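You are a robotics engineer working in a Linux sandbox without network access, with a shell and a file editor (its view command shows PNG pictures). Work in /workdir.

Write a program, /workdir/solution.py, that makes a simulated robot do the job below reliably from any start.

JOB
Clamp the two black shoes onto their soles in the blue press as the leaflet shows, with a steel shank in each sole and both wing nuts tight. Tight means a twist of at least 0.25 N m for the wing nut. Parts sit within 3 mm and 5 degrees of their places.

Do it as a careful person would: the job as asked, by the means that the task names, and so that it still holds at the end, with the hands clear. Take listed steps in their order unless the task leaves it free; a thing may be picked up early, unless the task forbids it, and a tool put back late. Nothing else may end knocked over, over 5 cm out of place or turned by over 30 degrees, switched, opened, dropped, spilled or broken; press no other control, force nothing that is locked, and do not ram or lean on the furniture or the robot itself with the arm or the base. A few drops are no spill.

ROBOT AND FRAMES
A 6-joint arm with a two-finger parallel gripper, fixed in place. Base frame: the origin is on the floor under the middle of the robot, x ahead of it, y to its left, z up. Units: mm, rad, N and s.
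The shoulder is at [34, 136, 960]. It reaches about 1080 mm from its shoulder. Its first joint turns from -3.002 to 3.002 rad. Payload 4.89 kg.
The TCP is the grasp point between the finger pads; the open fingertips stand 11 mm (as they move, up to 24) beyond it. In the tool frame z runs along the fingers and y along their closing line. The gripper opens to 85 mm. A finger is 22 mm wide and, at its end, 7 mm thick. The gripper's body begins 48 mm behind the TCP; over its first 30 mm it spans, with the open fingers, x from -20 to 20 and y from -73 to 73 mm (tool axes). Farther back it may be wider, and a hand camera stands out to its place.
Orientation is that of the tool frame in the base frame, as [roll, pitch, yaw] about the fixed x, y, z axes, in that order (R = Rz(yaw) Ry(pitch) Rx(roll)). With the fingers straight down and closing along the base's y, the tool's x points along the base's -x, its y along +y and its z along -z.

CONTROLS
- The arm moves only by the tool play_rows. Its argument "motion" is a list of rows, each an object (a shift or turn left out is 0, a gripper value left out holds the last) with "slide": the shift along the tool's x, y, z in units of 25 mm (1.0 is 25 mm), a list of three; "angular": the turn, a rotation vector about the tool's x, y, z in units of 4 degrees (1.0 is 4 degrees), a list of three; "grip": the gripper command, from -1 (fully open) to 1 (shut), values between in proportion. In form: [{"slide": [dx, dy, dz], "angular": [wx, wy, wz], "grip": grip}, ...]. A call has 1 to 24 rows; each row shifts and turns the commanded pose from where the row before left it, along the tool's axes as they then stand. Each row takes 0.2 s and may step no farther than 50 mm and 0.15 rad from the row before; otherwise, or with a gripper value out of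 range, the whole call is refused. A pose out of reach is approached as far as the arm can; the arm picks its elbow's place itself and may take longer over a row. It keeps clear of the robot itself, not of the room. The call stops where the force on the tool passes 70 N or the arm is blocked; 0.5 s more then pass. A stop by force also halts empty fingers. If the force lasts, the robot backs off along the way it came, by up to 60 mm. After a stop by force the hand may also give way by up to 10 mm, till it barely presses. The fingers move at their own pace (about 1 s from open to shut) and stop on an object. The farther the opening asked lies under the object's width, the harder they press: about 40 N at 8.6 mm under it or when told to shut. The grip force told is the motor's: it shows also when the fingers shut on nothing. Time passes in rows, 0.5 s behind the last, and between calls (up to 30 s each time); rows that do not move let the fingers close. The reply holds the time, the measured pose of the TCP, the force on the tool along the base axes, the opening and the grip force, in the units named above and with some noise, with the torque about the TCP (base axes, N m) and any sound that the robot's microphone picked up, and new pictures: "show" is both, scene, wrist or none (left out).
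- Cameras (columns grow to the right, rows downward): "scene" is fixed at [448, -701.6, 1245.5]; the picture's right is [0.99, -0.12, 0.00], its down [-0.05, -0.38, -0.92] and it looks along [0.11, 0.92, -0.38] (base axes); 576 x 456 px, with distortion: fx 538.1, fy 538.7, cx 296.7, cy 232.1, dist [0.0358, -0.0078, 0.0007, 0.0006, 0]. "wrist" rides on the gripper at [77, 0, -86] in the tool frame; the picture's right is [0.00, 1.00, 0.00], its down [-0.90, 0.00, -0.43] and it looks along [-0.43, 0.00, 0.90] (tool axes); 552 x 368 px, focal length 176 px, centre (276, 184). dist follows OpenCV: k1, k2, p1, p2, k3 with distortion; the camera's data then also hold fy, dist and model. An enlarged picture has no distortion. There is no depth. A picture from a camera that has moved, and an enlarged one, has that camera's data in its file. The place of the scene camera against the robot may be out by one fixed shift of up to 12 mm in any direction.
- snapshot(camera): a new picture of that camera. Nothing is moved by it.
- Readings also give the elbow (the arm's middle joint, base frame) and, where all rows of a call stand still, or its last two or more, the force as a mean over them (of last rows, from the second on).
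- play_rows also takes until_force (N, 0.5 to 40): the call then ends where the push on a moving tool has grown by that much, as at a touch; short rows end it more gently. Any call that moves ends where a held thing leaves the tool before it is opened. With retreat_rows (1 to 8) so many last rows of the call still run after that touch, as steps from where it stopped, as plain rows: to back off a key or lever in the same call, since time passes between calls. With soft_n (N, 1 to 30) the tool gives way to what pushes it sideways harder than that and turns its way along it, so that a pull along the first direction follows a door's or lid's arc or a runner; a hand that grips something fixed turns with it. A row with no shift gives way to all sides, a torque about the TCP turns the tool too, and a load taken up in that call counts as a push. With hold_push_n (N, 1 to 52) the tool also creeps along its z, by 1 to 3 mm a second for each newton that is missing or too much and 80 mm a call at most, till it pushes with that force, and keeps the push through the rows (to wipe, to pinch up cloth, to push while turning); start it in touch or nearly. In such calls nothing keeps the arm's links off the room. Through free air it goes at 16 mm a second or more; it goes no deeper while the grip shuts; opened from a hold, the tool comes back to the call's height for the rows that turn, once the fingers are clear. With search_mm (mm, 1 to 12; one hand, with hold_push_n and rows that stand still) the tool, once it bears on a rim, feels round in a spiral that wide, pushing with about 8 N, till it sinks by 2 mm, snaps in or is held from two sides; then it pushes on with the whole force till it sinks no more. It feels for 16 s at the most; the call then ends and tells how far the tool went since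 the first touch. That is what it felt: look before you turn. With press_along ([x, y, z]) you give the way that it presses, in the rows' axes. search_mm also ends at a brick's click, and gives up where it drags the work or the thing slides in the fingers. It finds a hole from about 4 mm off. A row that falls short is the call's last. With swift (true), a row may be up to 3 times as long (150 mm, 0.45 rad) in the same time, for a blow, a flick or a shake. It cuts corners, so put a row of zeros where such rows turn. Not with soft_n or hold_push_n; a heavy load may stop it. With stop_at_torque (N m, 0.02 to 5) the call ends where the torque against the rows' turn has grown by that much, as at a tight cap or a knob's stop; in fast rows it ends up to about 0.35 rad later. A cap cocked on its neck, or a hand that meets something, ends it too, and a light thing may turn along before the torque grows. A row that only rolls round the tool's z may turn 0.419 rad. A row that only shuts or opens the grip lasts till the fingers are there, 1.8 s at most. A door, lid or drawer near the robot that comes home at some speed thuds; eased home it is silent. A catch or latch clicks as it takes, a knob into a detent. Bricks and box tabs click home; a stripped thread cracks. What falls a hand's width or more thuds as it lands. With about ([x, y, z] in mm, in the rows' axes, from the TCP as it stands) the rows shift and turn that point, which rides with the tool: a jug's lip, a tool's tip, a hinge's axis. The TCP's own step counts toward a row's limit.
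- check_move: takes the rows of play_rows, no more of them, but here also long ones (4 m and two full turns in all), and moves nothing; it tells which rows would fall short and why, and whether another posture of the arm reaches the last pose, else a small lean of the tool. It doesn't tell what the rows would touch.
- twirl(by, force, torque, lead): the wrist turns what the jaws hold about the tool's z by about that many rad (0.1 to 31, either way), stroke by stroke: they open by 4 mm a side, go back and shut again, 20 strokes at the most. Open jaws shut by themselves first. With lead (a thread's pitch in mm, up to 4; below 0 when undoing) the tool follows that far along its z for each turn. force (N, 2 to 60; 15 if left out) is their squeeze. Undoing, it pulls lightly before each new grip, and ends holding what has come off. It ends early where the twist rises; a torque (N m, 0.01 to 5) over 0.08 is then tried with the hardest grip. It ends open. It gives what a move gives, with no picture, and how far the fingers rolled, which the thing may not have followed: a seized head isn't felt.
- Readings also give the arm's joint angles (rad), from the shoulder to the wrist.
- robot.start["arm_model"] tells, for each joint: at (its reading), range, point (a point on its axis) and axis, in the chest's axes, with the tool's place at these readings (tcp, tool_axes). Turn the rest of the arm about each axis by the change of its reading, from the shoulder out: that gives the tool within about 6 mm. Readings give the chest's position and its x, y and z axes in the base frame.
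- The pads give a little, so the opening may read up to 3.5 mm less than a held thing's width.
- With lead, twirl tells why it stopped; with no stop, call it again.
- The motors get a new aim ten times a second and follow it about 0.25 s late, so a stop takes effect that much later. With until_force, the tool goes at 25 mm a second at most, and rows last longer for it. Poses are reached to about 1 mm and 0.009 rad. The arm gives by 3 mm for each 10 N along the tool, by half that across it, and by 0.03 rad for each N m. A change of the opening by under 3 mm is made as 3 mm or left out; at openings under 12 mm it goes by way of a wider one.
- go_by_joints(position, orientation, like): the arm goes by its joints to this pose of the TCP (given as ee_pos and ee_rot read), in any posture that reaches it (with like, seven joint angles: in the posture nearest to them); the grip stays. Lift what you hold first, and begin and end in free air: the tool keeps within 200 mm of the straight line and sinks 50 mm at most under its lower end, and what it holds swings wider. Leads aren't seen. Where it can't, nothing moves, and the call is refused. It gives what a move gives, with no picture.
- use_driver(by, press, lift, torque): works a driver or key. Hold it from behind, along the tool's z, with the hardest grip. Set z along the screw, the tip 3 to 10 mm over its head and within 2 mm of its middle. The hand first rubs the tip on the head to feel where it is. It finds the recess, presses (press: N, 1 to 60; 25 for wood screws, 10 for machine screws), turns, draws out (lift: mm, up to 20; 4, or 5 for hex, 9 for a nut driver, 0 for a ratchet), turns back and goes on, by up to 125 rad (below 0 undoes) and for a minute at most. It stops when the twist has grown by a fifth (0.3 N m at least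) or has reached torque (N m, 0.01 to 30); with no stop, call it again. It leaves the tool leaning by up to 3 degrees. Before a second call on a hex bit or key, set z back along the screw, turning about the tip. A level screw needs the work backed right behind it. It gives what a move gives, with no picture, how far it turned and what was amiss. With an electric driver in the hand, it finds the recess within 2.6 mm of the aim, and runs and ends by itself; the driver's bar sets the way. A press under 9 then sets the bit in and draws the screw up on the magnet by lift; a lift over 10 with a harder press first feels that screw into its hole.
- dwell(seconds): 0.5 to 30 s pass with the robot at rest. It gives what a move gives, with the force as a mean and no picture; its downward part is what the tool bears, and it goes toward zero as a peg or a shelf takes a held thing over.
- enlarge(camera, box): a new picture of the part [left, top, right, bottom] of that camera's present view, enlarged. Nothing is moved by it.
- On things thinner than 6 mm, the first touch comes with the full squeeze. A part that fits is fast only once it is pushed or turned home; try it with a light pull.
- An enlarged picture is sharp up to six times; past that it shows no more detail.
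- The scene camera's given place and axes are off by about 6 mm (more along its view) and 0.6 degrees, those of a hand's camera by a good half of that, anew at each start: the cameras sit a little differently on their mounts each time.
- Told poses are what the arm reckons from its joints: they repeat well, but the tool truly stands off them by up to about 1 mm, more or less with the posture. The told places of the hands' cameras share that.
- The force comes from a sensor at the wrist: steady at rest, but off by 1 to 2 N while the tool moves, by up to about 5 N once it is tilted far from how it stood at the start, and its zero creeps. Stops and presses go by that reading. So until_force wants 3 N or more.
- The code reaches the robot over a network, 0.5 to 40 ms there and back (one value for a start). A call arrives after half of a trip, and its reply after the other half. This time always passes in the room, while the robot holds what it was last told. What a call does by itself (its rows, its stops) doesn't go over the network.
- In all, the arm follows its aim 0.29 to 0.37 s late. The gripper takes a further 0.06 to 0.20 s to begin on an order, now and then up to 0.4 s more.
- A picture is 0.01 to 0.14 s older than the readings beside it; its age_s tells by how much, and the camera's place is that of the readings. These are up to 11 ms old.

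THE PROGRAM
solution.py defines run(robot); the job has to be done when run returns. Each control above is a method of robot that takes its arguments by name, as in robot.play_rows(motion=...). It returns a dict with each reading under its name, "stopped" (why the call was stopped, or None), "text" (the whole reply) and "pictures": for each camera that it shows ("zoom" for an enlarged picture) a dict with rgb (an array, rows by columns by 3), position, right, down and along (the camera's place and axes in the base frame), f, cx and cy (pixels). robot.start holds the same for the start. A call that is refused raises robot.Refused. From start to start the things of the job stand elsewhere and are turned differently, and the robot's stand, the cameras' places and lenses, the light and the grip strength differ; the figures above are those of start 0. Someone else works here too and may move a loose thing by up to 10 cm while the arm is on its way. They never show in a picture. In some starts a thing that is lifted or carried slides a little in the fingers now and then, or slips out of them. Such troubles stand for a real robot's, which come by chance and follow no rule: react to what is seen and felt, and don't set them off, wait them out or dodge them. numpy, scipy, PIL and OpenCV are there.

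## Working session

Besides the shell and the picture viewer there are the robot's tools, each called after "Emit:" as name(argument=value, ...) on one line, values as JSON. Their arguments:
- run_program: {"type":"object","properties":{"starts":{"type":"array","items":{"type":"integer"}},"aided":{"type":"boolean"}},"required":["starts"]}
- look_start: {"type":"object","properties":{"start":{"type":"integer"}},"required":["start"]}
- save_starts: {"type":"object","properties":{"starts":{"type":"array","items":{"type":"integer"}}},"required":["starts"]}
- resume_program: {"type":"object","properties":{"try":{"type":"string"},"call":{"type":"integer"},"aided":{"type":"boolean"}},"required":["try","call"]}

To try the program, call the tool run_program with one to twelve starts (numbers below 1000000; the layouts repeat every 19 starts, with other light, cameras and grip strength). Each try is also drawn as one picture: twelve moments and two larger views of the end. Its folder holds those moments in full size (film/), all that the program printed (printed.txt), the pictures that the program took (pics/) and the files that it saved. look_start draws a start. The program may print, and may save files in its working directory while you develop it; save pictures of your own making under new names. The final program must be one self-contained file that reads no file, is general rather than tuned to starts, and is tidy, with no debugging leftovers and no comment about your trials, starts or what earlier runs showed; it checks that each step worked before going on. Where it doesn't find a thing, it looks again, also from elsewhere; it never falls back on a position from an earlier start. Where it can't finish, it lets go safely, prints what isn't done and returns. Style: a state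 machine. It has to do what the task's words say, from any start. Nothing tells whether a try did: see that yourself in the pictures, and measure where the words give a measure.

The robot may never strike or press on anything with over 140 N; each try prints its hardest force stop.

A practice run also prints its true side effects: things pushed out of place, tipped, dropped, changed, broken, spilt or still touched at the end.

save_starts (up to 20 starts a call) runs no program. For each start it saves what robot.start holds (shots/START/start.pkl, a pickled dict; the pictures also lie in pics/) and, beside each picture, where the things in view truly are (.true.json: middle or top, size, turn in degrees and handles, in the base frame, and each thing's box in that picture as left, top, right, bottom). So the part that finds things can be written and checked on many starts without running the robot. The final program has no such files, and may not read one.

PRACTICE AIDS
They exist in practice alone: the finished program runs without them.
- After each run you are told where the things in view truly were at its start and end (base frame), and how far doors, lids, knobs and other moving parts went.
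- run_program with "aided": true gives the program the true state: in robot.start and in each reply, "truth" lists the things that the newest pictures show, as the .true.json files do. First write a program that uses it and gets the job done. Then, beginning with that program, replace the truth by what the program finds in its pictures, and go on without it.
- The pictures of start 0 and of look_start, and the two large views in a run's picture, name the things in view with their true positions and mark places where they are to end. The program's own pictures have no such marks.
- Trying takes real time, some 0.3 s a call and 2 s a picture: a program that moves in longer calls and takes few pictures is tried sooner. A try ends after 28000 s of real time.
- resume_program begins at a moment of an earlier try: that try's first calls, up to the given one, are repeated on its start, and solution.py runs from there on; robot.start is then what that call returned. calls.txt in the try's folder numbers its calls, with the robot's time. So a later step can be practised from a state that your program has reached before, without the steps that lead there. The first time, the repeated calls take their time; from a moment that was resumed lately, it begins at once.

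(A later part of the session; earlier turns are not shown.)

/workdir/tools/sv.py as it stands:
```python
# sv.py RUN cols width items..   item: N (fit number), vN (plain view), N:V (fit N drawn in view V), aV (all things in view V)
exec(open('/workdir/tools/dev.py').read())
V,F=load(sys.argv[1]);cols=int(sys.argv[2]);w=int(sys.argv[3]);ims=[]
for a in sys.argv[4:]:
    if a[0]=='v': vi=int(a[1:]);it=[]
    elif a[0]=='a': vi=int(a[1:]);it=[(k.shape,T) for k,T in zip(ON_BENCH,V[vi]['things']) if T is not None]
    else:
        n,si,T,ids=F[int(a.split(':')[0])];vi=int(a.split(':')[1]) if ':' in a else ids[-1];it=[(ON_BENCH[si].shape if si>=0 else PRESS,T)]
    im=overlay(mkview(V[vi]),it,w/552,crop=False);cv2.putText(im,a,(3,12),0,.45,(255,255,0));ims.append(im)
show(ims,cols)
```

Emit:
run_program(starts=[16,12], aided=true)

```text
start 16: the program ran to its end; ended at 234 s after 112 calls; force stops 0; side effects: none; picture: runs/020_start16/film.png
truly, at the start (base frame, mm): left gum cup sole middle [306.0, 581.0, 746.0], turned 45.0 degrees; left black shoe without sole middle [244.0, 678.0, 777.0], turned 44.0 degrees; press saddle middle [147.0, 751.0, 777.0], turned 53.0 degrees; steel shank middle [95.0, 560.0, 759.0], turned -45.0 degrees; press washer middle [155.0, 500.0, 759.0], turned -45.0 degrees; right gum cup sole middle [670.0, 217.0, 746.0], turned 45.0 degrees; right black shoe without sole middle [750.0, 139.0, 777.0], turned 44.0 degrees; press saddle middle [909.0, 128.0, 752.0], turned 31.0 degrees; steel shank middle [523.0, 110.0, 759.0], turned -45.0 degrees; press washer middle [583.0, 51.0, 759.0], turned -45.0 degrees; press beam middle [314.0, 474.0, 749.0], turned 45.0 degrees; wing nut middle [73.0, 512.0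, 751.0], turned -57.0 degrees; wing nut middle [652.0, 137.0, 751.0], turned -135.0 degrees; right hardware board middle [570.0, 64.0, 752.0], turned -45.0 degrees; leaflet middle [603.0, 514.0, 873.0], turned -45.0 degrees
truly, at the end (base frame, mm): left gum cup sole middle [408.0, 389.0, 768.0], turned 45.0 degrees; left black shoe without sole middle [244.0, 678.0, 777.0], turned 44.0 degrees; press saddle middle [147.0, 751.0, 777.0], turned 53.0 degrees; steel shank middle [95.0, 560.0, 759.0], turned -45.0 degrees; press washer middle [155.0, 500.0, 759.0], turned -45.0 degrees; right gum cup sole middle [670.0, 217.0, 746.0], turned 45.0 degrees; right black shoe without sole middle [750.0, 139.0, 777.0], turned 44.0 degrees; press saddle middle [909.0, 128.0, 752.0], turned 31.0 degrees; steel shank middle [523.0, 110.0, 759.0], turned -45.0 degrees; press washer middle [583.0, 51.0, 759.0], turned -45.0 degrees; press beam middle [314.0, 474.0, 749.0], turned 45.0 degrees; wing nut middle [73.0, 512.0, 751.0], turned -57.0 degrees; wing nut middle [652.0, 137.0, 751.0], turned -135.0 degrees
truly, parts that move: far heel flap of the upper turns from 110 (shut) to 0 (open) degrees: -0 at the start, -0 to -0 on the way, -0 at the end; heel end flap of the upper turns from 110 (shut) to 0 (open) degrees: -0 at the start, -0 to -0 on the way, -0 at the end
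FETCH: no clear way
FETCH: no clear way
FETCH: no clear way
FETCH: no clear way
FETCH: no clear way
FETCH: no clear way
FETCH: no clear way
FETCH: no clear way
FETCH: no clear way
FETCH: no clear way
FETCH: no clear way
FETCH: no clear way
FETCH: no clear way
FETCH: no clear way
FETCH: no clear way
FETCH: no clear way
FETCH: no clear way
FETCH: no clear way
FETCH: no clear way
FETCH: no clear way
FETCH: no clear way
FETCH: no clear way
FETCH: no clear way
FETCH: no clear way
FETCH: no clear way
Not done: the right sole is not in place

start 12: the program ran to its end; ended at 2158 s after 1581 calls; force stops 0; side effects: saddle r is still touched; picture: runs/020_start12/film.png
truly, at the start (base frame, mm): left gum cup sole middle [412.0, 617.0, 746.0], turned 45.0 degrees; left black shoe without sole middle [337.0, 700.0, 777.0], turned 48.0 degrees; press saddle middle [268.0, 751.0, 777.0], turned 47.0 degrees; steel shank middle [202.0, 592.0, 759.0], turned -51.0 degrees; press washer middle [256.0, 527.0, 759.0], turned -51.0 degrees; right gum cup sole middle [776.0, 253.0, 746.0], turned 45.0 degrees; right black shoe without sole middle [889.0, 213.0, 777.0], turned 43.0 degrees; press saddle middle [912.0, 69.0, 777.0], turned 51.0 degrees; steel shank middle [632.0, 147.0, 759.0], turned -45.0 degrees; press washer middle [691.0, 87.0, 759.0], turned -45.0 degrees; press beam middle [420.0, 509.0, 749.0], turned 45.0 degrees; wing nut middle [393.0, 624.0, 757.0], turned -166.0 degrees; wing nut middle [818.0, 299.0, 757.0], turned -154.0 degrees; right hardware board middle [679.0, 100.0, 752.0], turned -45.0 degrees
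truly, at the end (base frame, mm): left gum cup sole middle [513.0, 425.0, 768.0], turned 45.0 degrees; left black shoe without sole middle [513.0, 424.0, 806.0], turned 45.0 degrees; press saddle middle [511.0, 424.0, 828.0], turned 45.0 degrees; press washer middle [256.0, 527.0, 759.0], turned -51.0 degrees; right gum cup sole middle [584.0, 355.0, 768.0], turned 45.0 degrees; right black shoe without sole middle [583.0, 355.0, 806.0], turned 46.0 degrees; press saddle middle [865.0, 8.0, 1021.0], turned 54.0 degrees; press washer middle [691.0, 87.0, 759.0], turned -45.0 degrees; press beam middle [420.0, 509.0, 749.0], turned 45.0 degrees; wing nut middle [704.0, 291.0, 751.0], turned -135.0 degrees; wing nut middle [816.0, -50.0, 751.0], turned 135.0 degrees; heel end flap of the upper middle [915.0, -59.0, 804.0], turned to -0.0 degrees (shut 110.0, open 0.0); far heel flap of the upper middle [969.0, -68.0, 806.0], turned to -0.0 degrees (shut 110.0, open 0.0); near heel flap of the upper middle [924.0, -113.0, 806.0], turned to -0.0 degrees (shut 110.0, open 0.0); right saddle rest middle [916.0, 73.0, 766.0], turned 51.0 degrees; drilled beech last middle [1078.0, -68.0, 795.0], turned -45.0 degrees
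truly, parts that move: heel end flap of the upper turns from 110 (shut) to 0 (open) degrees: -0 at the start, -0 to -0 on the way, -0 at the end; far heel flap of the upper turns from 110 (shut) to 0 (open) degrees: -0 at the start, -0 to -0 on the way, -0 at the end; near heel flap of the upper turns from 110 (shut) to 0 (open) degrees: -0 at the start, -0 to -0 on the way, -0 at the end
FETCH: the wing nut is not in the fingers
FETCH: the shoe is not where it should be
PLACE: the shoe does not go home
RECOVER: the shoe does not go home
RECOVER: the shoe does not go home
RECOVER: the shoe does not go home
RECOVER: the shoe does not go home
RECOVER: the shoe does not go home
RECOVER: the shoe does not go home
RECOVER: the shoe does not go home
RECOVER: the shoe does not go home
RECOVER: the shoe does not go home
PLACE: the shoe does not go home
PLACE: the arm stopped: stopped in row 5: the force on the tool changed by as
RECOVER: the saddle does not go home
RECOVER: the arm stopped: stopped in row 8: the force on the tool changed by as
RECOVER: the saddle does not go home
RECOVER: the saddle does not go home
RECOVER: the saddle does not go home
RECOVER: the saddle does not go home
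RECOVER: the saddle does not go home
RECOVER: the saddle does not go home
RECOVER: the saddle does not go home
RECOVER: the saddle does not go home
RECOVER: the saddle does not go home
Not done: the right saddle is not in place
```

```bash
cd /workdir && grep -vE "^ *[0-9]+    play  " runs/020_start12/log.txt | sed -n '20,150p' | cut -c1-175
```

```text
 34 == CHOOSE cpu 33 
 34 == FETCH cpu 37 
 34 TAKE wing nut 56.9 275.2 6.3 -0.5 0.3 148.3 tool 62.0 271.8 39.1 0.5 14.7 -31.5 w 20.6 cpu 37
 37   #18 settle wing nut v [7] 56.4 275.5 9.2 0.0 0.0 148.8 s=0.67 | err [-0.2 -0.5  3.4] -0.2 tilt 0
 39    play {'until_force': 10} 67.5 268.9 65.8 0.1 14.7 -31.2 w 31.7 ff 0.0 F [ 0.8  0.2 -0.2] M [-0.02, 0.12, 0.03] 
 41   #19 settle wing nut v [8] 56.4 275.4 7.3 0.0 -0.0 148.8 s=0.65 | err [-0.2 -0.5  1.4] -0.2 tilt 0
 42    play {'until_force': 8} 61.9 272.6 40.9 0.1 14.7 -31.2 w 31.7 ff 0.1 F [-0.2  0.1 -0.1] M [-0.01, -0.04, 0.02] 
 44   #20 settle wing nut v [9] 56.4 275.5 6.7 0.0 -0.0 148.9 s=0.64 | err [-0.2 -0.5  0.8] -0.1 tilt 0
 45 RETRY the wing nut is not in the fingers
 45 == RECOVER cpu 38 
 47   NEWPOS wing nut [ 61.5 272.4  44.8] 149 0
 47 == SEARCH cpu 38 
 48   NEWPOS wing nut [ 65.1 270.3  16.8] 149 0
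 53   #21 search wing nut v [11] 66.3 269.7 7.5 -1.1 4.8 148.5 s=0.72 | err [ 0.3 -0.3  1.6] -0.5 tilt 0
 53   #22 search rest v [11] 144.6 365.5 -3.8 0.6 1.3 14.2 s=0.36 | err [ 85.8 -88.8  -3.9] 12.2 tilt 0
 53   #23 search rest v [11] 144.6 365.5 -3.8 0.6 1.3 14.2 s=0.36 | err [ 85.8 -88.8  -3.9] 12.2 tilt 0
 53 == SEARCH cpu 41 
 74   #24 search rest v [18] 31.4 453.4 0.3 0.0 -0.4 1.7 s=0.53 | err [-28.2  -0.8   0.2] -0.3 tilt 0
 74   #25 search rest v [18] 20.4 -485.3 0.7 -0.3 0.0 -174.0 s=0.62 | err [ -39.  -939.6    0.6] -176.0 tilt 0
 74 == CHOOSE cpu 45 
 74 == FETCH cpu 49 
 74 TAKE wing nut 66.3 269.7 7.5 -1.1 4.8 148.5 tool 64.2 270.4 33.2 1.1 -4.8 -31.5 w 20.6 cpu 49
 77   #27 settle wing nut v [19] 63.9 271.0 8.9 -0.0 0.0 148.6 s=0.62 | err [-1.1  0.6  3. ] -0.4 tilt 0
 79    play {'until_force': 10} 63.3 271.2 60.3 0.2 -0.1 -31.4 w 30.4 ff 0.1 F [ 0.7 -0.1  1.2] M [0.04, 0.09, 0.02] 
 81   #28 settle wing nut v [20] 64.0 270.9 8.6 0.0 0.0 148.7 s=0.62 | err [-1.1  0.5  2.7] -0.3 tilt 0
 82    play {'until_force': 8} 63.9 270.7 34.7 0.2 -0.1 -31.4 w 30.7 ff 0.1 F [ 0.4 -0.1  0.4] M [0.04, 0.08, 0.03] 
 84   #29 settle wing nut v [21] 64.3 270.7 7.9 0.0 0.0 148.8 s=0.61 | err [-0.8  0.4  2. ] -0.2 tilt 0
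 88   #30 held 0.59 0.4 [-0.4 -0.0 0.9 0.1 -0.6 0.1] wing nut v [22] 64.1 270.8 37.5 0.0 -0.0 149.0 s=0.56 | err [-1.   0.5  1.6] -0.0 tilt 0
 88 == PLACE cpu 50 40.0 -180.0 0.0 0.0 0.0 180.0 tool 40.0 -180.0 25.8 0.0 -0.0 -0.0
 91   #31 held 0.66 0.3 [-0.2 -0.0 0.6 0.2 -0.3 0.1] wing nut v [23] 40.8 -180.1 33.4 0.2 -0.2 -179.9 s=0.64 | err [-0.9  0.   1.5] 0.1 tilt 0
 92    play {'until_force': 10} 40.5 -179.6 36.7 -0.1 -0.2 -0.2 w 20.3 ff 20.8 F [0.6 0.1 0.3] M [0.01, 0.09, 0.03] 
 98   #32 held 0.68 0.2 [-0.1 -0.0 0.4 0.2 -0.1 -0.0] wing nut v [24] 39.7 -180.1 6.3 -0.1 0.1 -180.0 s=0.66 | err [-1.3 -0.7  1.4] 0.0 tilt 0
 99    play {'until_force': 7} 39.5 -179.9 28.1 -0.2 -0.2 -0.5 w 20.3 ff 20.5 F [0.8 0.1 1.2] M [-0.03, 0.1, 0.03] stopped in row 5: dF as much as was asked; the commanded pos
102 == CHECK cpu 50 
104   #34 settle wing nut v [25] 40.2 -179.9 1.5 0.0 -0.0 179.9 s=0.70 | err [-0.9 -0.5  1.6] -0.1 tilt 0
104 == CHOOSE cpu 51 
104 == FETCH cpu 51 
104 TAKE sole 64.9 257.7 0.5 -0.6 -0.5 -0.1 tool 26.7 260.4 23.4 -0.6 -12.5 4.5 w 58.5 cpu 51
107   #36 settle sole v [26] 64.1 257.9 0.6 0.0 -0.0 0.0 s=0.83 | err [-1.  -0.3  0.6] 0.0 tilt 0
109    play {'until_force': 10} 20.3 259.6 48.3 -0.3 -11.9 4.7 w 69.9 ff 0.1 F [0.5 0.5 0.6] M [-0.08, 0.08, 0.02] 
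111   #37 settle sole v [27] 64.1 257.8 0.3 0.0 -0.0 0.0 s=0.83 | err [-0.9 -0.4  0.4] 0.0 tilt 0
112    play {'until_force': 8} 26.2 260.6 23.8 -0.3 -11.9 4.7 w 69.9 ff 0.0 F [ 1.  -0.6  0.9] M [0.07, 0.16, 0.04] 
114   #38 settle sole v [28] 64.2 257.8 0.2 0.0 -0.0 -0.0 s=0.82 | err [-0.9 -0.4  0.3] -0.0 tilt 0
118   #39 SLID 0.76 1.7 [-1.0 -0.0 -1.2 -0.3 0.1 0.3] sole v [29] 65.1 259.1 29.6 -0.0 0.1 1.8 s=0.64 | err [-0.7  0.2  1.6] -0.2 tilt 0
118 == PLACE cpu 52 0.0 50.0 22.1 0.0 0.0 0.0 tool -38.0 52.5 45.4 -0.0 -12.0 4.5
121   #40 held 0.74 0.8 [0.0 -0.0 -0.0 -0.4 0.2 0.1] sole v [30] 0.8 49.6 63.3 -0.2 0.2 0.1 s=0.72 | err [-0.6  0.7  1.3] 0.1 tilt 0
122    play {'until_force': 10} -38.6 52.0 63.3 0.2 -12.1 2.7 w 51.2 ff 16.8 F [1.4 0.4 0.4] M [-0.07, 0.27, 0.03] 
130   #41 held 0.75 0.5 [0.1 -0.0 -0.4 -0.3 0.3 0.1] sole v [31] 0.3 50.3 35.9 -0.0 0.2 -0.0 s=0.73 | err [-1.1 -0.   2. ] -0.0 tilt 0
131    play {'until_force': 7} -38.2 52.7 46.8 -0.1 -11.9 2.7 w 51.5 ff 17.1 F [0.2 0.8 1.2] M [-0.15, -0.08, 0.02] stopped in row 9: dF as much as was asked; the commanded po
135 == CHECK cpu 53 
137   #43 settle sole v [32] 0.9 49.9 22.2 0.0 0.0 -0.3 s=0.83 | err [-0.5 -0.4  0.2] -0.3 tilt 0
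137 == CHOOSE cpu 53 
137 == FETCH cpu 57 
137 TAKE wing nut 127.1 -254.8 7.1 -0.2 0.1 161.0 tool 121.1 -252.9 34.9 0.2 -15.1 -19.0 w 20.6 cpu 57
140   #44 polish wing nut v [33] 126.5 -254.2 7.6 -0.1 0.1 161.0 s=0.59 | err [-0.8  0.2  1.7] 0.0 tilt 0
140   #45 settle wing nut v [33] 126.3 -254.2 7.8 0.0 0.0 161.0 s=0.59 | err [-0.9  0.2  1.9] 0.0 tilt 0
142    play {'until_force': 10} 113.9 -250.1 59.8 0.1 -15.1 -18.8 w 30.7 ff 0.1 F [0.3 0.1 1.2] M [-0.03, 0.1, 0.03] 
144   #46 settle wing nut v [34] 127.0 -254.4 6.7 0.0 0.0 161.1 s=0.59 | err [-0.3 -0.   0.9] 0.1 tilt 0
145    play {'until_force': 8} 121.2 -251.7 34.9 0.1 -15.2 -18.8 w 30.7 ff 0.1 F [0.4 0.6 1. ] M [-0.08, 0.08, 0.0] 
147   #47 settle wing nut v [35] 127.0 -254.4 6.7 0.0 0.0 161.1 s=0.59 | err [-0.3 -0.   0.8] 0.1 tilt 0
151   #48 held 0.63 0.3 [0.2 0.0 -0.1 0.1 -0.5 0.1] wing nut v [36] 127.1 -253.9 35.7 0.0 0.0 161.3 s=0.62 | err [-0.9 -0.2 -0.2] 0.3 tilt 0
151 == PLACE cpu 58 -120.0 -500.0 0.0 0.0 0.0 90.0 tool -120.0 -493.7 27.8 0.0 -15.0 -90.0
152   NEWPOS near heel flap of the upper [ -89.1 -620.6   65.8] -45 None
154   #49 held 0.68 0.4 [0.1 -0.0 0.1 0.0 -0.7 -0.0] wing nut v [37] -121.1 -499.6 33.1 0.2 0.2 89.8 s=0.67 | err [-0.2  0.1  0.2] -0.2 tilt 0
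155    play {'until_force': 10} -120.1 -493.6 37.7 -0.1 -15.4 -90.2 w 20.3 ff 21.3 F [ 0.6 -1.1  0.5] M [0.19, 0.08, 0.02] 
162   #50 held 0.69 0.3 [0.1 -0.0 0.1 0.0 -0.4 -0.0] wing nut v [38] -120.2 -499.8 5.8 0.2 -0.1 90.5 s=0.68 | err [-0.   0.6 -0.1] 0.5 tilt 0
163    play {'until_force': 7} -120.1 -493.3 28.3 -0.0 -15.2 -89.9 w 20.3 ff 20.3 F [-0.8  0.1  5.5] M [0.15, 0.04, 0.02] 
166 == CHECK cpu 58 
168   #52 settle wing nut v [39] -120.5 -499.5 0.3 0.0 0.0 90.1 s=0.65 | err [0.4 0.3 0.4] 0.1 tilt 0
168 == CHOOSE cpu 59 
168 == FETCH cpu 59 
168 TAKE sole 64.6 -257.6 0.4 1.1 -0.1 0.0 tool 26.6 -260.6 23.6 1.1 -12.0 -4.7 w 58.5 cpu 59
171   #54 settle sole v [40] 64.2 -258.0 0.7 0.0 -0.0 -0.0 s=0.82 | err [-0.9 -0.2  0.7] -0.0 tilt 0
173    play {'until_force': 10} 20.9 -260.2 48.9 0.1 -12.2 -4.4 w 70.5 ff 0.1 F [0.4 0.1 0.7] M [-0.03, 0.11, 0.03] 
175   #55 settle sole v [41] 64.1 -257.9 0.4 0.0 -0.0 0.0 s=0.81 | err [-0.9 -0.1  0.5] 0.0 tilt 0
176    play {'until_force': 8} 26.2 -260.5 23.3 0.1 -12.2 -4.4 w 70.5 ff 0.0 F [ 0.2 -0.5  1.1] M [0.06, 0.07, 0.05] 
178   #56 settle sole v [42] 64.1 -257.8 0.3 0.0 -0.0 0.0 s=0.79 | err [-1.  -0.   0.3] 0.0 tilt 0
182   #57 SLID 0.76 1.7 [-0.6 0.0 -1.8 0.1 0.6 -0.3] sole v [43] 64.2 -259.3 29.6 0.3 0.7 -1.7 s=0.68 | err [-0.8 -0.2  1.7] -0.7 tilt 0
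182 == PLACE cpu 60 0.0 -50.0 22.1 0.0 0.0 0.0 tool -38.0 -52.5 45.4 0.0 -12.0 -4.5
185   #58 held 0.75 0.3 [-0.0 0.1 -0.3 0.3 0.1 -0.1] sole v [44] 1.3 -50.4 63.6 0.3 0.1 -0.5 s=0.74 | err [-0.8  0.1  1.6] -0.5 tilt 0
186    play {'until_force': 10} -38.2 -51.9 63.1 -0.2 -13.0 -2.5 w 51.2 ff 16.7 F [0.7 0.7 0. ] M [-0.11, 0.16, 0.01] 
194   #59 held 0.76 0.3 [0.0 0.1 -0.3 0.2 0.1 -0.0] sole v [45] 0.2 -50.5 36.4 0.1 -0.0 0.0 s=0.76 | err [-1.2 -0.6  2.4] 0.0 tilt 1
195    play {'until_force': 7} -37.6 -53.0 47.0 0.0 -12.8 -2.5 w 51.5 ff 17.7 F [ 0.3 -0.4  0.2] M [0.06, 0.08, 0.06] stopped in row 9: dF as much as was asked; the commanded 
199 == CHECK cpu 61 
201   #61 settle sole v [46] 0.9 -49.6 22.3 0.0 0.0 0.5 s=0.81 | err [-0.5  0.3  0.4] 0.5 tilt 0
201 == CHOOSE cpu 62 
201 == FETCH cpu 62 
201 TAKE shank -111.5 -230.9 19.3 0.8 0.2 89.6 tool -111.0 -205.8 42.2 -0.8 -0.2 -90.4 w 12.6 cpu 62
204   #63 settle shank v [47] -111.9 -230.6 18.7 0.0 -0.0 89.7 s=0.91 | err [-0.2 -0.3  0.9] -0.3 tilt 0
206    play {'until_force': 10} -111.5 -205.6 67.2 -0.1 -0.4 -90.3 w 24.7 ff 0.1 F [-0.8 -0.3  0.4] M [0.03, -0.13, 0.03] 
208   #64 settle shank v [48] -111.8 -230.4 18.7 0.0 0.0 89.7 s=0.87 | err [-0.  -0.1  1. ] -0.3 tilt 0
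209    play {'until_force': 8} -111.6 -205.5 41.9 0.0 -0.4 -90.3 w 24.7 ff 0.0 F [0.1 0.5 0. ] M [-0.07, 0.01, 0.04] 
211   #65 settle shank v [49] -111.7 -230.3 18.5 0.0 0.0 89.7 s=0.88 | err [ 0.  -0.   0.8] -0.3 tilt 0
215   #66 held 0.76 0.2 [0.5 -0.0 -0.6 0.0 0.4 -0.0] shank v [50] -111.7 -230.3 48.0 0.0 0.0 89.8 s=0.72 | err [-0.   0.1  0.3] -0.2 tilt 0
215 == PLACE cpu 63 -29.5 53.4 25.1 0.0 0.0 179.7 tool -54.5 53.5 48.1 0.0 -0.0 -0.3
218   #67 held 0.66 0.2 [0.3 0.0 -0.2 0.0 0.2 -0.0] shank v [51] -29.6 52.7 61.7 -0.2 -0.1 179.5 s=0.63 | err [-0.6 -0.5  0.9] -0.5 tilt 0
219    play {'until_force': 10} -54.4 53.0 61.3 0.3 -0.3 -0.5 w 12.5 ff 21.1 F [-0.4 -0.6  0.6] M [0.08, -0.06, 0.04] 
225   #68 held 0.72 0.2 [0.5 -0.0 -0.4 0.0 0.3 -0.0] shank v [52] -29.5 53.6 34.0 -0.1 0.0 179.6 s=0.70 | err [ 0.2 -0.4  0.3] -0.4 tilt 0
226    play {'until_force': 7} -54.6 53.7 53.6 0.1 -0.4 -0.4 w 12.5 ff 21.1 F [0.8 0.4 0.2] M [-0.06, 0.11, 0.03] 
229 == CHECK cpu 64 
231   #70 settle shank v [53] -29.9 53.4 26.2 -0.0 -0.0 179.6 s=0.94 | err [-0.3 -0.5  0.5] -0.4 tilt 0
231 == CHOOSE cpu 64 
231 == FETCH cpu 64 
231 TAKE shank -100.9 387.4 18.3 0.6 0.1 84.4 tool -103.0 362.6 41.3 0.6 0.1 84.4 w 12.6 cpu 64
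234   #72 settle shank v [54] -101.1 387.7 18.7 0.0 0.0 84.4 s=0.90 | err [-0.  -0.7  1. ] 0.4 tilt 0
236    play {'until_force': 10} -103.6 362.6 66.5 0.2 0.3 84.3 w 24.7 ff 0.0 F [ 0.4 -0.8  0.3] M [0.11, 0.04, 0.02] 
238   #73 settle shank v [55] -101.0 387.7 18.3 -0.0 0.0 84.5 s=0.86 | err [ 0.1 -0.7  0.5] 0.5 tilt 0
239    play {'until_force': 8} -103.9 362.9 41.2 0.0 -0.1 84.3 w 24.7 ff 0.0 F [-0.3 -0.4 -0.1] M [0.06, -0.04, 0.04] 
241   #74 settle shank v [56] -101.1 387.4 18.4 -0.0 -0.0 84.5 s=0.88 | err [ 0.  -1.   0.7] 0.5 tilt 0
245   #75 held 0.85 0.1 [0.4 0.0 -0.5 -0.0 0.3 0.0] shank v [57] -100.9 387.8 48.3 0.0 0.0 84.1 s=0.86 | err [ 0.2 -0.6  0.6] 0.1 tilt 0
245 == PLACE cpu 65 -29.4 -53.3 25.1 0.0 0.0 0.5 tool -54.4 -53.5 48.1 0.0 0.0 0.5
248   #76 held 0.68 0.1 [0.1 -0.0 -0.2 -0.0 0.1 -0.0] shank v [58] -29.7 -53.1 60.6 0.3 0.1 0.7 s=0.67 | err [-0.8 -0.2 -0.2] -0.3 tilt 1
249    play {'until_force': 10} -54.1 -53.8 60.7 0.3 -0.1 0.9 w 12.5 ff 20.7 F [-0.5 -0.5  0.3] M [0.07, -0.08, 0.05] 
252   #77 held 0.75 0.1 [0.6 0.1 -0.9 -0.0 0.5 0.1] shank v [59] -29.5 -53.3 34.1 0.2 0.0 0.6 s=0.75 | err [-0.5 -0.4  0.4] -0.4 tilt 0
253    play {'until_force': 7} -54.2 -53.5 52.9 0.2 -0.2 0.7 w 12.5 ff 20.9 F [-0.5 -1.2  0.3] M [0.18, -0.09, 0.03] 
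256 == CHECK cpu 66 
258   #79 settle shank v [60] -29.8 -53.4 26.6 0.0 0.0 0.6 s=0.94 | err [-0.8 -0.6  0.9] -0.4 tilt 0
258 == CHOOSE cpu 66 
258 == FETCH cpu 66 
258 TAKE shoe 71.1 369.9 -0.3 0.8 0.1 2.7 tool 28.6 369.6 36.6 0.8 -24.0 6.9 w 50 cpu 66
261   #80 polish shoe v [61] 70.8 365.6 6.6 0.7 0.4 1.4 s=0.13 | err [-94.4   2.4   7.2] -3.6 tilt 0
261   #81 settle shoe v [61] 68.1 364.6 4.5 0.0 0.0 1.2 s=0.14 | err [-97.3   1.9   5.2] -3.8 tilt 0
261 RETRY the shoe is not where it should be
261 == RECOVER cpu 68 
263 == SEARCH cpu 68 
269   #82 search shoe v [63] 165.5 363.0 0.1 0.6 -0.0 5.6 s=0.81 | err [ 0.2 -0.1  0.8] 0.6 tilt 0
269 == CHOOSE cpu 69 
269 == FETCH cpu 70 
269 TAKE shoe 165.5 363.0 0.1 0.6 -0.0 5.6 tool 123.0 360.6 36.9 0.7 -24.1 9.8 w 50 cpu 70
272   #84 settle shoe v [64] 165.7 362.4 -0.2 -0.0 -0.0 5.4 s=0.69 | err [ 0.3 -0.3  0.4] 0.4 tilt 0
274    play {'until_force': 10} 112.9 358.8 59.4 0.4 -24.0 10.0 w 66.3 ff 0.1 F [-1.1  0.6  0.9] M [-0.09, -0.11, -0.02] 
```

```bash
cd /workdir && grep -E "^ *4[4-8] " runs/020_start12/log.txt | cut -c1-250;  grep -E "search rest" runs/020_start12/log.txt | head -2| cut -c1-120; awk '$1>=272 && $1<=345' runs/020_start12/log.txt | cut -c1-165; grep -n "TAKE saddle" runs/020_start12/log.txt
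```

```text
 44   #20 settle wing nut v [9] 56.4 275.5 6.7 0.0 -0.0 148.9 s=0.64 | err [-0.2 -0.5  0.8] -0.1 tilt 0
 45    play  62.7 272.2 42.2 0.1 15.0 -31.2 w 4.4 ff 18.0 F [ 0.4 -0.5  2.8] M [-0.05, 0.09, 0.03] 
 45 RETRY the wing nut is not in the fingers
 45 == RECOVER cpu 38 
 47   NEWPOS wing nut [ 61.5 272.4  44.8] 149 0
 47 == SEARCH cpu 38 
 48   NEWPOS wing nut [ 65.1 270.3  16.8] 149 0
 34   #15 search rest v [6] 10.3 452.7 -0.2 -0.3 1.1 2.5 s=0.41 | err [-48.7  -1.3  -0.2] 0.5 tilt 0
 34   #16 search rest v [6] 10.3 452.7 -0.2 -0.3 1.1 2.5 s=0.41 | err [-48.7  -1.3  -0.2] 0.5 tilt 0
272   #84 settle shoe v [64] 165.7 362.4 -0.2 -0.0 -0.0 5.4 s=0.69 | err [ 0.3 -0.3  0.4] 0.4 tilt 0
273    play  95.3 355.1 100.8 0.4 -24.0 10.0 w 66.3 ff 0.1 F [0.  1.  1.1] M [-0.13, 0.08, -0.02] 
274    play {'until_force': 10} 112.9 358.8 59.4 0.4 -24.0 10.0 w 66.3 ff 0.1 F [-1.1  0.6  0.9] M [-0.09, -0.11, -0.02] 
276   #85 settle shoe v [65] 165.6 362.5 -0.2 -0.0 -0.0 5.5 s=0.60 | err [ 0.2 -0.2  0.5] 0.5 tilt 0
277    play {'until_force': 8} 123.0 360.3 37.3 0.0 -23.7 9.6 w 66.3 ff 0.0 F [0.8 0.7 0.8] M [-0.11, 0.14, -0.01] 
279   #86 settle shoe v [66] 165.6 362.4 -0.1 -0.0 -0.0 5.5 s=0.61 | err [ 0.2 -0.3  0.5] 0.5 tilt 0
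280    play  122.8 360.5 37.4 0.1 -23.8 9.9 w 49.1 ff 20.7 F [0.3 0.8 2.1] M [0.06, 0.1, -0.04] 
283   #87 SLID 0.57 3.9 [0.5 -0.4 -1.3 0.2 -1.3 0.4] shoe v [67] 165.0 361.7 30.7 -0.0 -1.0 5.0 s=0.53 | err [-1.1 -1.   2.4] -1.0 tilt 0
283 == PLACE cpu 71 0.9 49.9 28.1 0.0 0.0 -0.3 tool -41.7 52.2 64.9 0.0 -24.0 4.2
287   #88 SLID 0.54 11.3 [-0.7 0.3 -0.3 0.1 5.7 -0.1] shoe v [68] -1.4 48.7 61.7 -0.4 5.7 -0.6 s=0.36 | err [-1.2 -2.   2.2] -0.6 tilt 6
288    play {'until_force': 10} -42.3 53.4 77.5 0.1 -28.3 4.7 w 49.1 ff 20.5 F [ 0.3  0.3 -1.5] M [-0.04, 0.23, 0.02] 
293   #89 SLID 0.53 1.2 [-0.3 -0.3 -0.3 0.2 -0.4 0.3] shoe v [69] 1.4 49.5 39.3 -0.1 -0.6 -0.6 s=0.49 | err [-0.4 -2.   3. ] -1.6 tilt 0
294    play {'until_force': 10} -42.9 53.6 76.6 0.2 -28.0 4.8 w 49.1 ff 20.6 F [ 0.1  0.4 -1.3] M [-0.05, 0.22, 0.01] 
299   #90 held 0.52 0.7 [0.0 -0.1 0.3 -0.0 0.1 0.3] shoe v [70] 0.9 49.9 38.3 -0.0 0.1 -0.3 s=0.52 | err [-1.1 -2.4  2.9] -1.3 tilt 1
300    play {'until_force': 7} -42.9 53.0 67.4 0.4 -27.7 4.8 w 48.9 ff 20.3 F [-0.4 -0.3 -1.2] M [-0.06, 0.15, -0.08] stopped in row 6: dF as much as was asked; the 
302    play {'until_force': 10} -43.3 54.3 77.5 0.4 -27.7 5.0 w 48.9 ff 20.9 F [-0.4  0.6 -1.7] M [-0.08, 0.13, -0.01] 
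308   #91 held 0.54 1.1 [0.2 -0.2 0.2 -0.0 0.3 0.3] shoe v [71] 0.7 49.8 38.6 -0.1 0.1 -0.3 s=0.54 | err [-0.6 -1.8  3.2] -1.3 tilt 1
309    play {'until_force': 7} -42.8 52.9 67.1 0.3 -27.9 4.7 w 48.9 ff 20.9 F [-0.6  0.3 -1.4] M [-0.11, 0.06, -0.1] stopped in row 6: dF as much as was asked; the c
311    play {'until_force': 10} -42.6 53.6 76.8 0.3 -27.8 4.8 w 48.9 ff 20.8 F [-0.1  0.2 -1.2] M [-0.04, 0.21, 0.01] 
316   #92 held 0.51 0.9 [0.0 -0.1 0.2 -0.2 0.2 0.4] shoe v [72] 1.1 49.9 38.1 0.1 0.0 -0.4 s=0.52 | err [-0.9 -2.5  3.8] -1.4 tilt 1
317    play {'until_force': 7} -42.7 52.8 67.3 0.5 -27.9 4.7 w 48.9 ff 20.1 F [-0.3  0.1 -0.3] M [-0.08, 0.12, -0.08] stopped in row 7: dF as much as was asked; the 
319    play {'until_force': 10} -42.1 54.1 77.6 0.5 -27.8 4.8 w 48.9 ff 20.8 F [ 0.2 -0.1 -1.9] M [-0.0, 0.2, 0.03] 
322   #93 held 0.53 1.2 [0.2 -0.2 0.3 -0.1 0.4 0.4] shoe v [73] 0.8 49.6 38.0 -0.2 0.0 -0.4 s=0.53 | err [-1.3 -2.6  3.6] -1.4 tilt 1
323    play {'until_force': 7} -42.7 53.0 67.1 0.1 -28.0 4.8 w 48.9 ff 20.7 F [-0.6  0.8 -0.9] M [-0.18, 0.08, -0.13] stopped in row 6: dF as much as was asked; the 
324 RETRY the shoe does not go home
324 == RECOVER cpu 73 
329   #94 held 0.61 0.6 [-0.2 -0.1 0.4 -0.1 0.1 0.3] shoe v [74] 166.0 362.5 38.0 -0.0 0.1 5.4 s=0.57 | err [-0.7 -1.6  3.6] -0.6 tilt 1
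330    play {'until_force': 10} 122.3 361.5 50.2 0.4 -27.7 10.6 w 48.9 ff 20.8 F [ 0.4  1.2 -1.3] M [-0.18, 0.25, -0.04] 
337   #95 held 0.58 0.7 [-0.2 -0.1 0.4 -0.2 0.1 0.4] shoe v [75] 165.9 362.6 11.0 -0.0 0.1 5.6 s=0.55 | err [-0.8 -1.5  3.7] -1.4 tilt 1
338    play {'until_force': 7} 122.3 362.0 37.8 0.1 -28.1 11.0 w 48.9 ff 20.0 F [-0.5  1.2 -0.8] M [-0.16, 0.04, -0.02] stopped in row 7: dF as much as was asked; th
340    play {'until_force': 10} 121.8 361.7 50.0 0.6 -28.1 10.8 w 48.9 ff 20.6 F [-0.   0.6 -1.5] M [-0.11, 0.2, -0.01] 
345   #96 held 0.58 0.8 [-0.1 -0.2 0.5 -0.1 0.2 0.4] shoe v [76] 165.4 362.2 10.9 -0.3 0.0 5.5 s=0.56 | err [-0.7 -2.4  3.5] -1.5 tilt 1
449:974 TAKE saddle 58.4 454.3 36.8 0.5 0.2 1.9 tool 93.6 455.1 74.0 0.5 0.2 1.9 w 23.8 cpu 98
469:1004 TAKE saddle 31.4 -487.0 36.3 5.2 0.2 -173.9 tool 11.0 -485.8 73.5 5.2 0.2 -173.9 w 23.8 cpu 100
```

```bash
cd /workdir && grep -E "search (saddle|rest)" runs/020_start12/log.txt | head -4| cut -c1-120; sed -n 449,490p runs/020_start12/log.txt | cut -c1-170; python3 tools/sv.py 020_start12 3 600 v0 v1 86 88 90 v5
```

```text
 34   #13 search saddle v [6] 58.4 454.3 36.8 0.5 0.2 1.9 s=0.82 | err [0.4 0.2 0. ] -0.1 tilt 0
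 34   #14 search saddle v [6] 31.4 -487.0 36.3 5.2 0.2 -173.9 s=0.77 | err [ 0.3 -3.6 -0.4] -179.9 tilt 0
 34   #15 search rest v [6] 10.3 452.7 -0.2 -0.3 1.1 2.5 s=0.41 | err [-48.7  -1.3  -0.2] 0.5 tilt 0
 34   #16 search rest v [6] 10.3 452.7 -0.2 -0.3 1.1 2.5 s=0.41 | err [-48.7  -1.3  -0.2] 0.5 tilt 0
974 TAKE saddle 58.4 454.3 36.8 0.5 0.2 1.9 tool 93.6 455.1 74.0 0.5 0.2 1.9 w 23.8 cpu 98
977   #185 settle saddle v [159] 58.2 454.4 36.6 0.0 0.0 1.9 s=0.83 | err [ 0.2  0.2 -0.1] -0.1 tilt 0
978    play  92.9 454.8 142.4 0.2 0.4 1.8 w 35.9 ff 0.0 F [0.9 0.2 0.5] M [-0.03, 0.08, 0.0] 
979    play {'until_force': 10} 93.1 455.3 99.5 -0.1 0.0 1.8 w 35.9 ff 0.0 F [ 0.4 -0.1 -0.4] M [0.01, 0.02, 0.02] 
981   #186 settle saddle v [160] 58.2 454.3 36.8 -0.0 0.0 1.9 s=0.80 | err [0.2 0.1 0. ] -0.1 tilt 0
982    play {'until_force': 8} 93.2 455.2 74.5 -0.1 0.0 1.8 w 35.9 ff 0.1 F [ 0.7 -0.   0.3] M [-0.01, 0.08, 0.01] 
984   #187 settle saddle v [161] 58.1 454.3 36.7 -0.0 0.0 1.8 s=0.80 | err [ 0.1  0.1 -0.1] -0.2 tilt 0
985    play  93.4 455.1 76.1 -0.1 -0.1 1.8 w 23.9 ff 20.9 F [-0.6  0.6  1.9] M [-0.12, -0.15, -0.01] 
988   #188 held 0.88 1.0 [-0.9 -0.0 0.2 0.0 0.4 0.0] saddle v [162] 57.9 453.8 64.9 0.0 0.1 1.7 s=0.87 | err [-0.1 -0.4  0.2] -0.3 tilt 0
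988 == PLACE cpu 99 -1.7 50.2 88.3 0.0 0.0 0.0 tool 33.3 50.2 125.7 0.0 -0.0 0.0
991   #189 held 0.87 0.9 [-0.9 -0.0 0.4 0.0 0.5 0.0] saddle v [163] -1.3 50.3 135.4 0.1 -0.0 0.4 s=0.86 | err [-0.6 -0.1 -0.4] 0.4 tilt 0
992    play {'until_force': 10} 33.7 50.9 152.0 0.0 -0.1 -0.1 w 23.9 ff 20.6 F [ 0.2 -0.4 -0.4] M [0.04, -0.0, 0.02] 
997   #190 held 0.85 1.7 [-1.5 -0.0 0.8 0.0 0.7 -0.0] saddle v [164] -1.8 50.4 109.2 0.1 -0.2 -0.1 s=0.84 | err [-0.4 -0.7 -0.6] -0.1 tilt 0
998    play {'until_force': 7} 34.3 50.8 131.2 -0.1 -0.4 -0.1 w 23.9 ff 20.2 F [-0.2  0.2  1.1] M [-0.03, -0.14, 0.02] stopped in row 12: dF as much as was asked; the com
999    play {'hold_push_n': 8, 'search_mm': 4, 'press_along': [np.float64(0.006998165086727586), np.float64(0.0015808362055117623), np.float64(0.9999742629899581)]} 33.7 
1000    play  33.8 50.7 124.6 -0.1 -0.7 -0.1 w 35.9 ff 0.0 F [ 0.5 -0.2  1. ] M [0.02, 0.04, 0.02] 
1002 == CHECK cpu 100 
1004   #192 settle saddle v [165] -1.3 50.7 87.0 -0.0 -0.0 0.0 s=0.85 | err [ 0.1 -0.4 -0.8] 0.0 tilt 0
1004 == CHOOSE cpu 100 
1004 == FETCH cpu 100 
1004 TAKE saddle 31.4 -487.0 36.3 5.2 0.2 -173.9 tool 11.0 -485.8 73.5 5.2 0.2 -173.9 w 23.8 cpu 100
1008   #194 settle saddle v [166] 31.0 -483.8 36.2 0.0 -0.0 -173.8 s=0.83 | err [-0.1 -0.3 -0.5] -179.8 tilt 0
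1009    play  10.2 -479.4 143.0 5.2 0.1 -173.9 w 35.9 ff 0.1 F [ 0.3 -0.3  0.6] M [0.06, 0.01, 0.02] 
1010    play {'until_force': 10} 10.8 -485.8 98.5 0.1 0.1 -173.8 w 35.9 ff 0.0 F [0.1 0.4 0.8] M [-0.05, -0.01, 0.03] 
1012   #195 settle saddle v [167] 31.0 -483.7 36.5 0.0 0.0 -173.8 s=0.80 | err [-0.1 -0.3 -0.2] -179.8 tilt 0
1013    play {'until_force': 8} 10.6 -485.4 73.5 0.1 0.1 -173.8 w 35.9 ff 0.1 F [-0.   0.1  0.2] M [-0.01, -0.04, 0.03] 
1015   #196 settle saddle v [168] 31.0 -483.8 36.4 0.0 -0.0 -173.9 s=0.80 | err [-0.2 -0.3 -0.3] -179.9 tilt 0
1016    play  10.9 -485.9 74.1 -0.1 -0.2 -173.8 w 23.9 ff 20.7 F [-0.2  0.9  2.2] M [-0.07, -0.01, 0.01] 
1019   #197 held 0.88 0.1 [0.0 -0.0 0.1 0.0 -0.1 -0.0] saddle v [169] 30.8 -483.3 65.9 0.0 -0.0 -174.0 s=0.88 | err [-0.3  0.1 -0.8] -180.0 tilt 0
1019 == PLACE cpu 101 -1.0 -50.2 88.2 0.0 0.0 0.0 tool 19.0 -50.2 125.5 0.0 -0.0 0.0
1023   #198 held 0.42 11.0 [-0.0 1.0 -2.6 0.2 -11.9 -0.9] saddle v [170] -1.1 -50.3 136.1 -0.1 0.2 0.0 s=0.38 | err [-48.5  -0.3 -35.7] 179.0 tilt 52
1024    play {'until_force': 10} 20.7 -50.4 162.6 -0.4 -1.0 0.2 w 23.9 ff 21.0 F [ 2.5 -0.8  2.5] M [-0.09, -0.18, -0.01] stopped in row 5: dF as much as was asked; the c
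1024 RETRY the arm stopped: stopped in row 5: the force on the tool changed by as much as was asked; the commanded pose now lies on the row's line, as far along as the to
1024 == RECOVER cpu 102 
1029   #199 SLID 0.26 10.4 [1.7 1.4 11.7 -0.0 -6.9 0.5] saddle v [171] 30.0 -484.4 60.2 0.1 -7.1 -174.2 s=0.19 | err [ 46.2   4.  -48.5] 179.8 tilt 51
1030    play {'until_force': 10} 5.7 -486.4 100.3 -0.2 6.8 -173.3 w 23.9 ff 21.1 F [0.4 0.8 1.1] M [-0.13, 0.07, 0.01] 
1034   #200 SLID 0.29 4.4 [3.5 0.1 -2.7 0.0 0.5 -0.0] saddle v [172] 34.3 -483.7 50.9 -0.2 0.6 -174.2 s=0.23 | err [ 55.5   5.4 -38.8] 178.8 tilt 44
1035    play {'until_force': 10} 2.8 -486.2 96.8 -0.1 6.2 -173.0 w 23.9 ff 20.5 F [-0.   0.4  0.1] M [-0.07, -0.0, 0.02] 
1038   #201 held 0.28 4.7 [4.6 -0.2 -2.6 0.0 -0.7 0.2] saddle v [173] 31.0 -483.9 47.5 0.0 -0.0 -174.0 s=0.26 | err [ 55.    5.2 -39.2] 179.0 tilt 44
1039    play {'until_force': 7} 2.7 -486.1 93.4 0.0 6.3 -173.1 w 23.9 ff 20.6 F [0.  1.3 2.1] M [-0.23, -0.08, 0.01] stopped in row 4: dF as much as was asked; the comman
1041    play {'until_force': 10} 2.7 -486.0 96.6 -0.1 6.2 -173.1 w 23.9 ff 20.5 F [-0.   0.  -0.3] M [0.01, -0.01, 0.04] 
1048   #202 held 0.28 3.6 [1.8 -0.2 -4.1 -0.0 -1.8 0.2] saddle v [174] 30.5 -483.9 47.6 0.0 -0.2 -173.9 s=0.24 | err [ 55.2   4.5 -39.1] 179.1 tilt 44
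```

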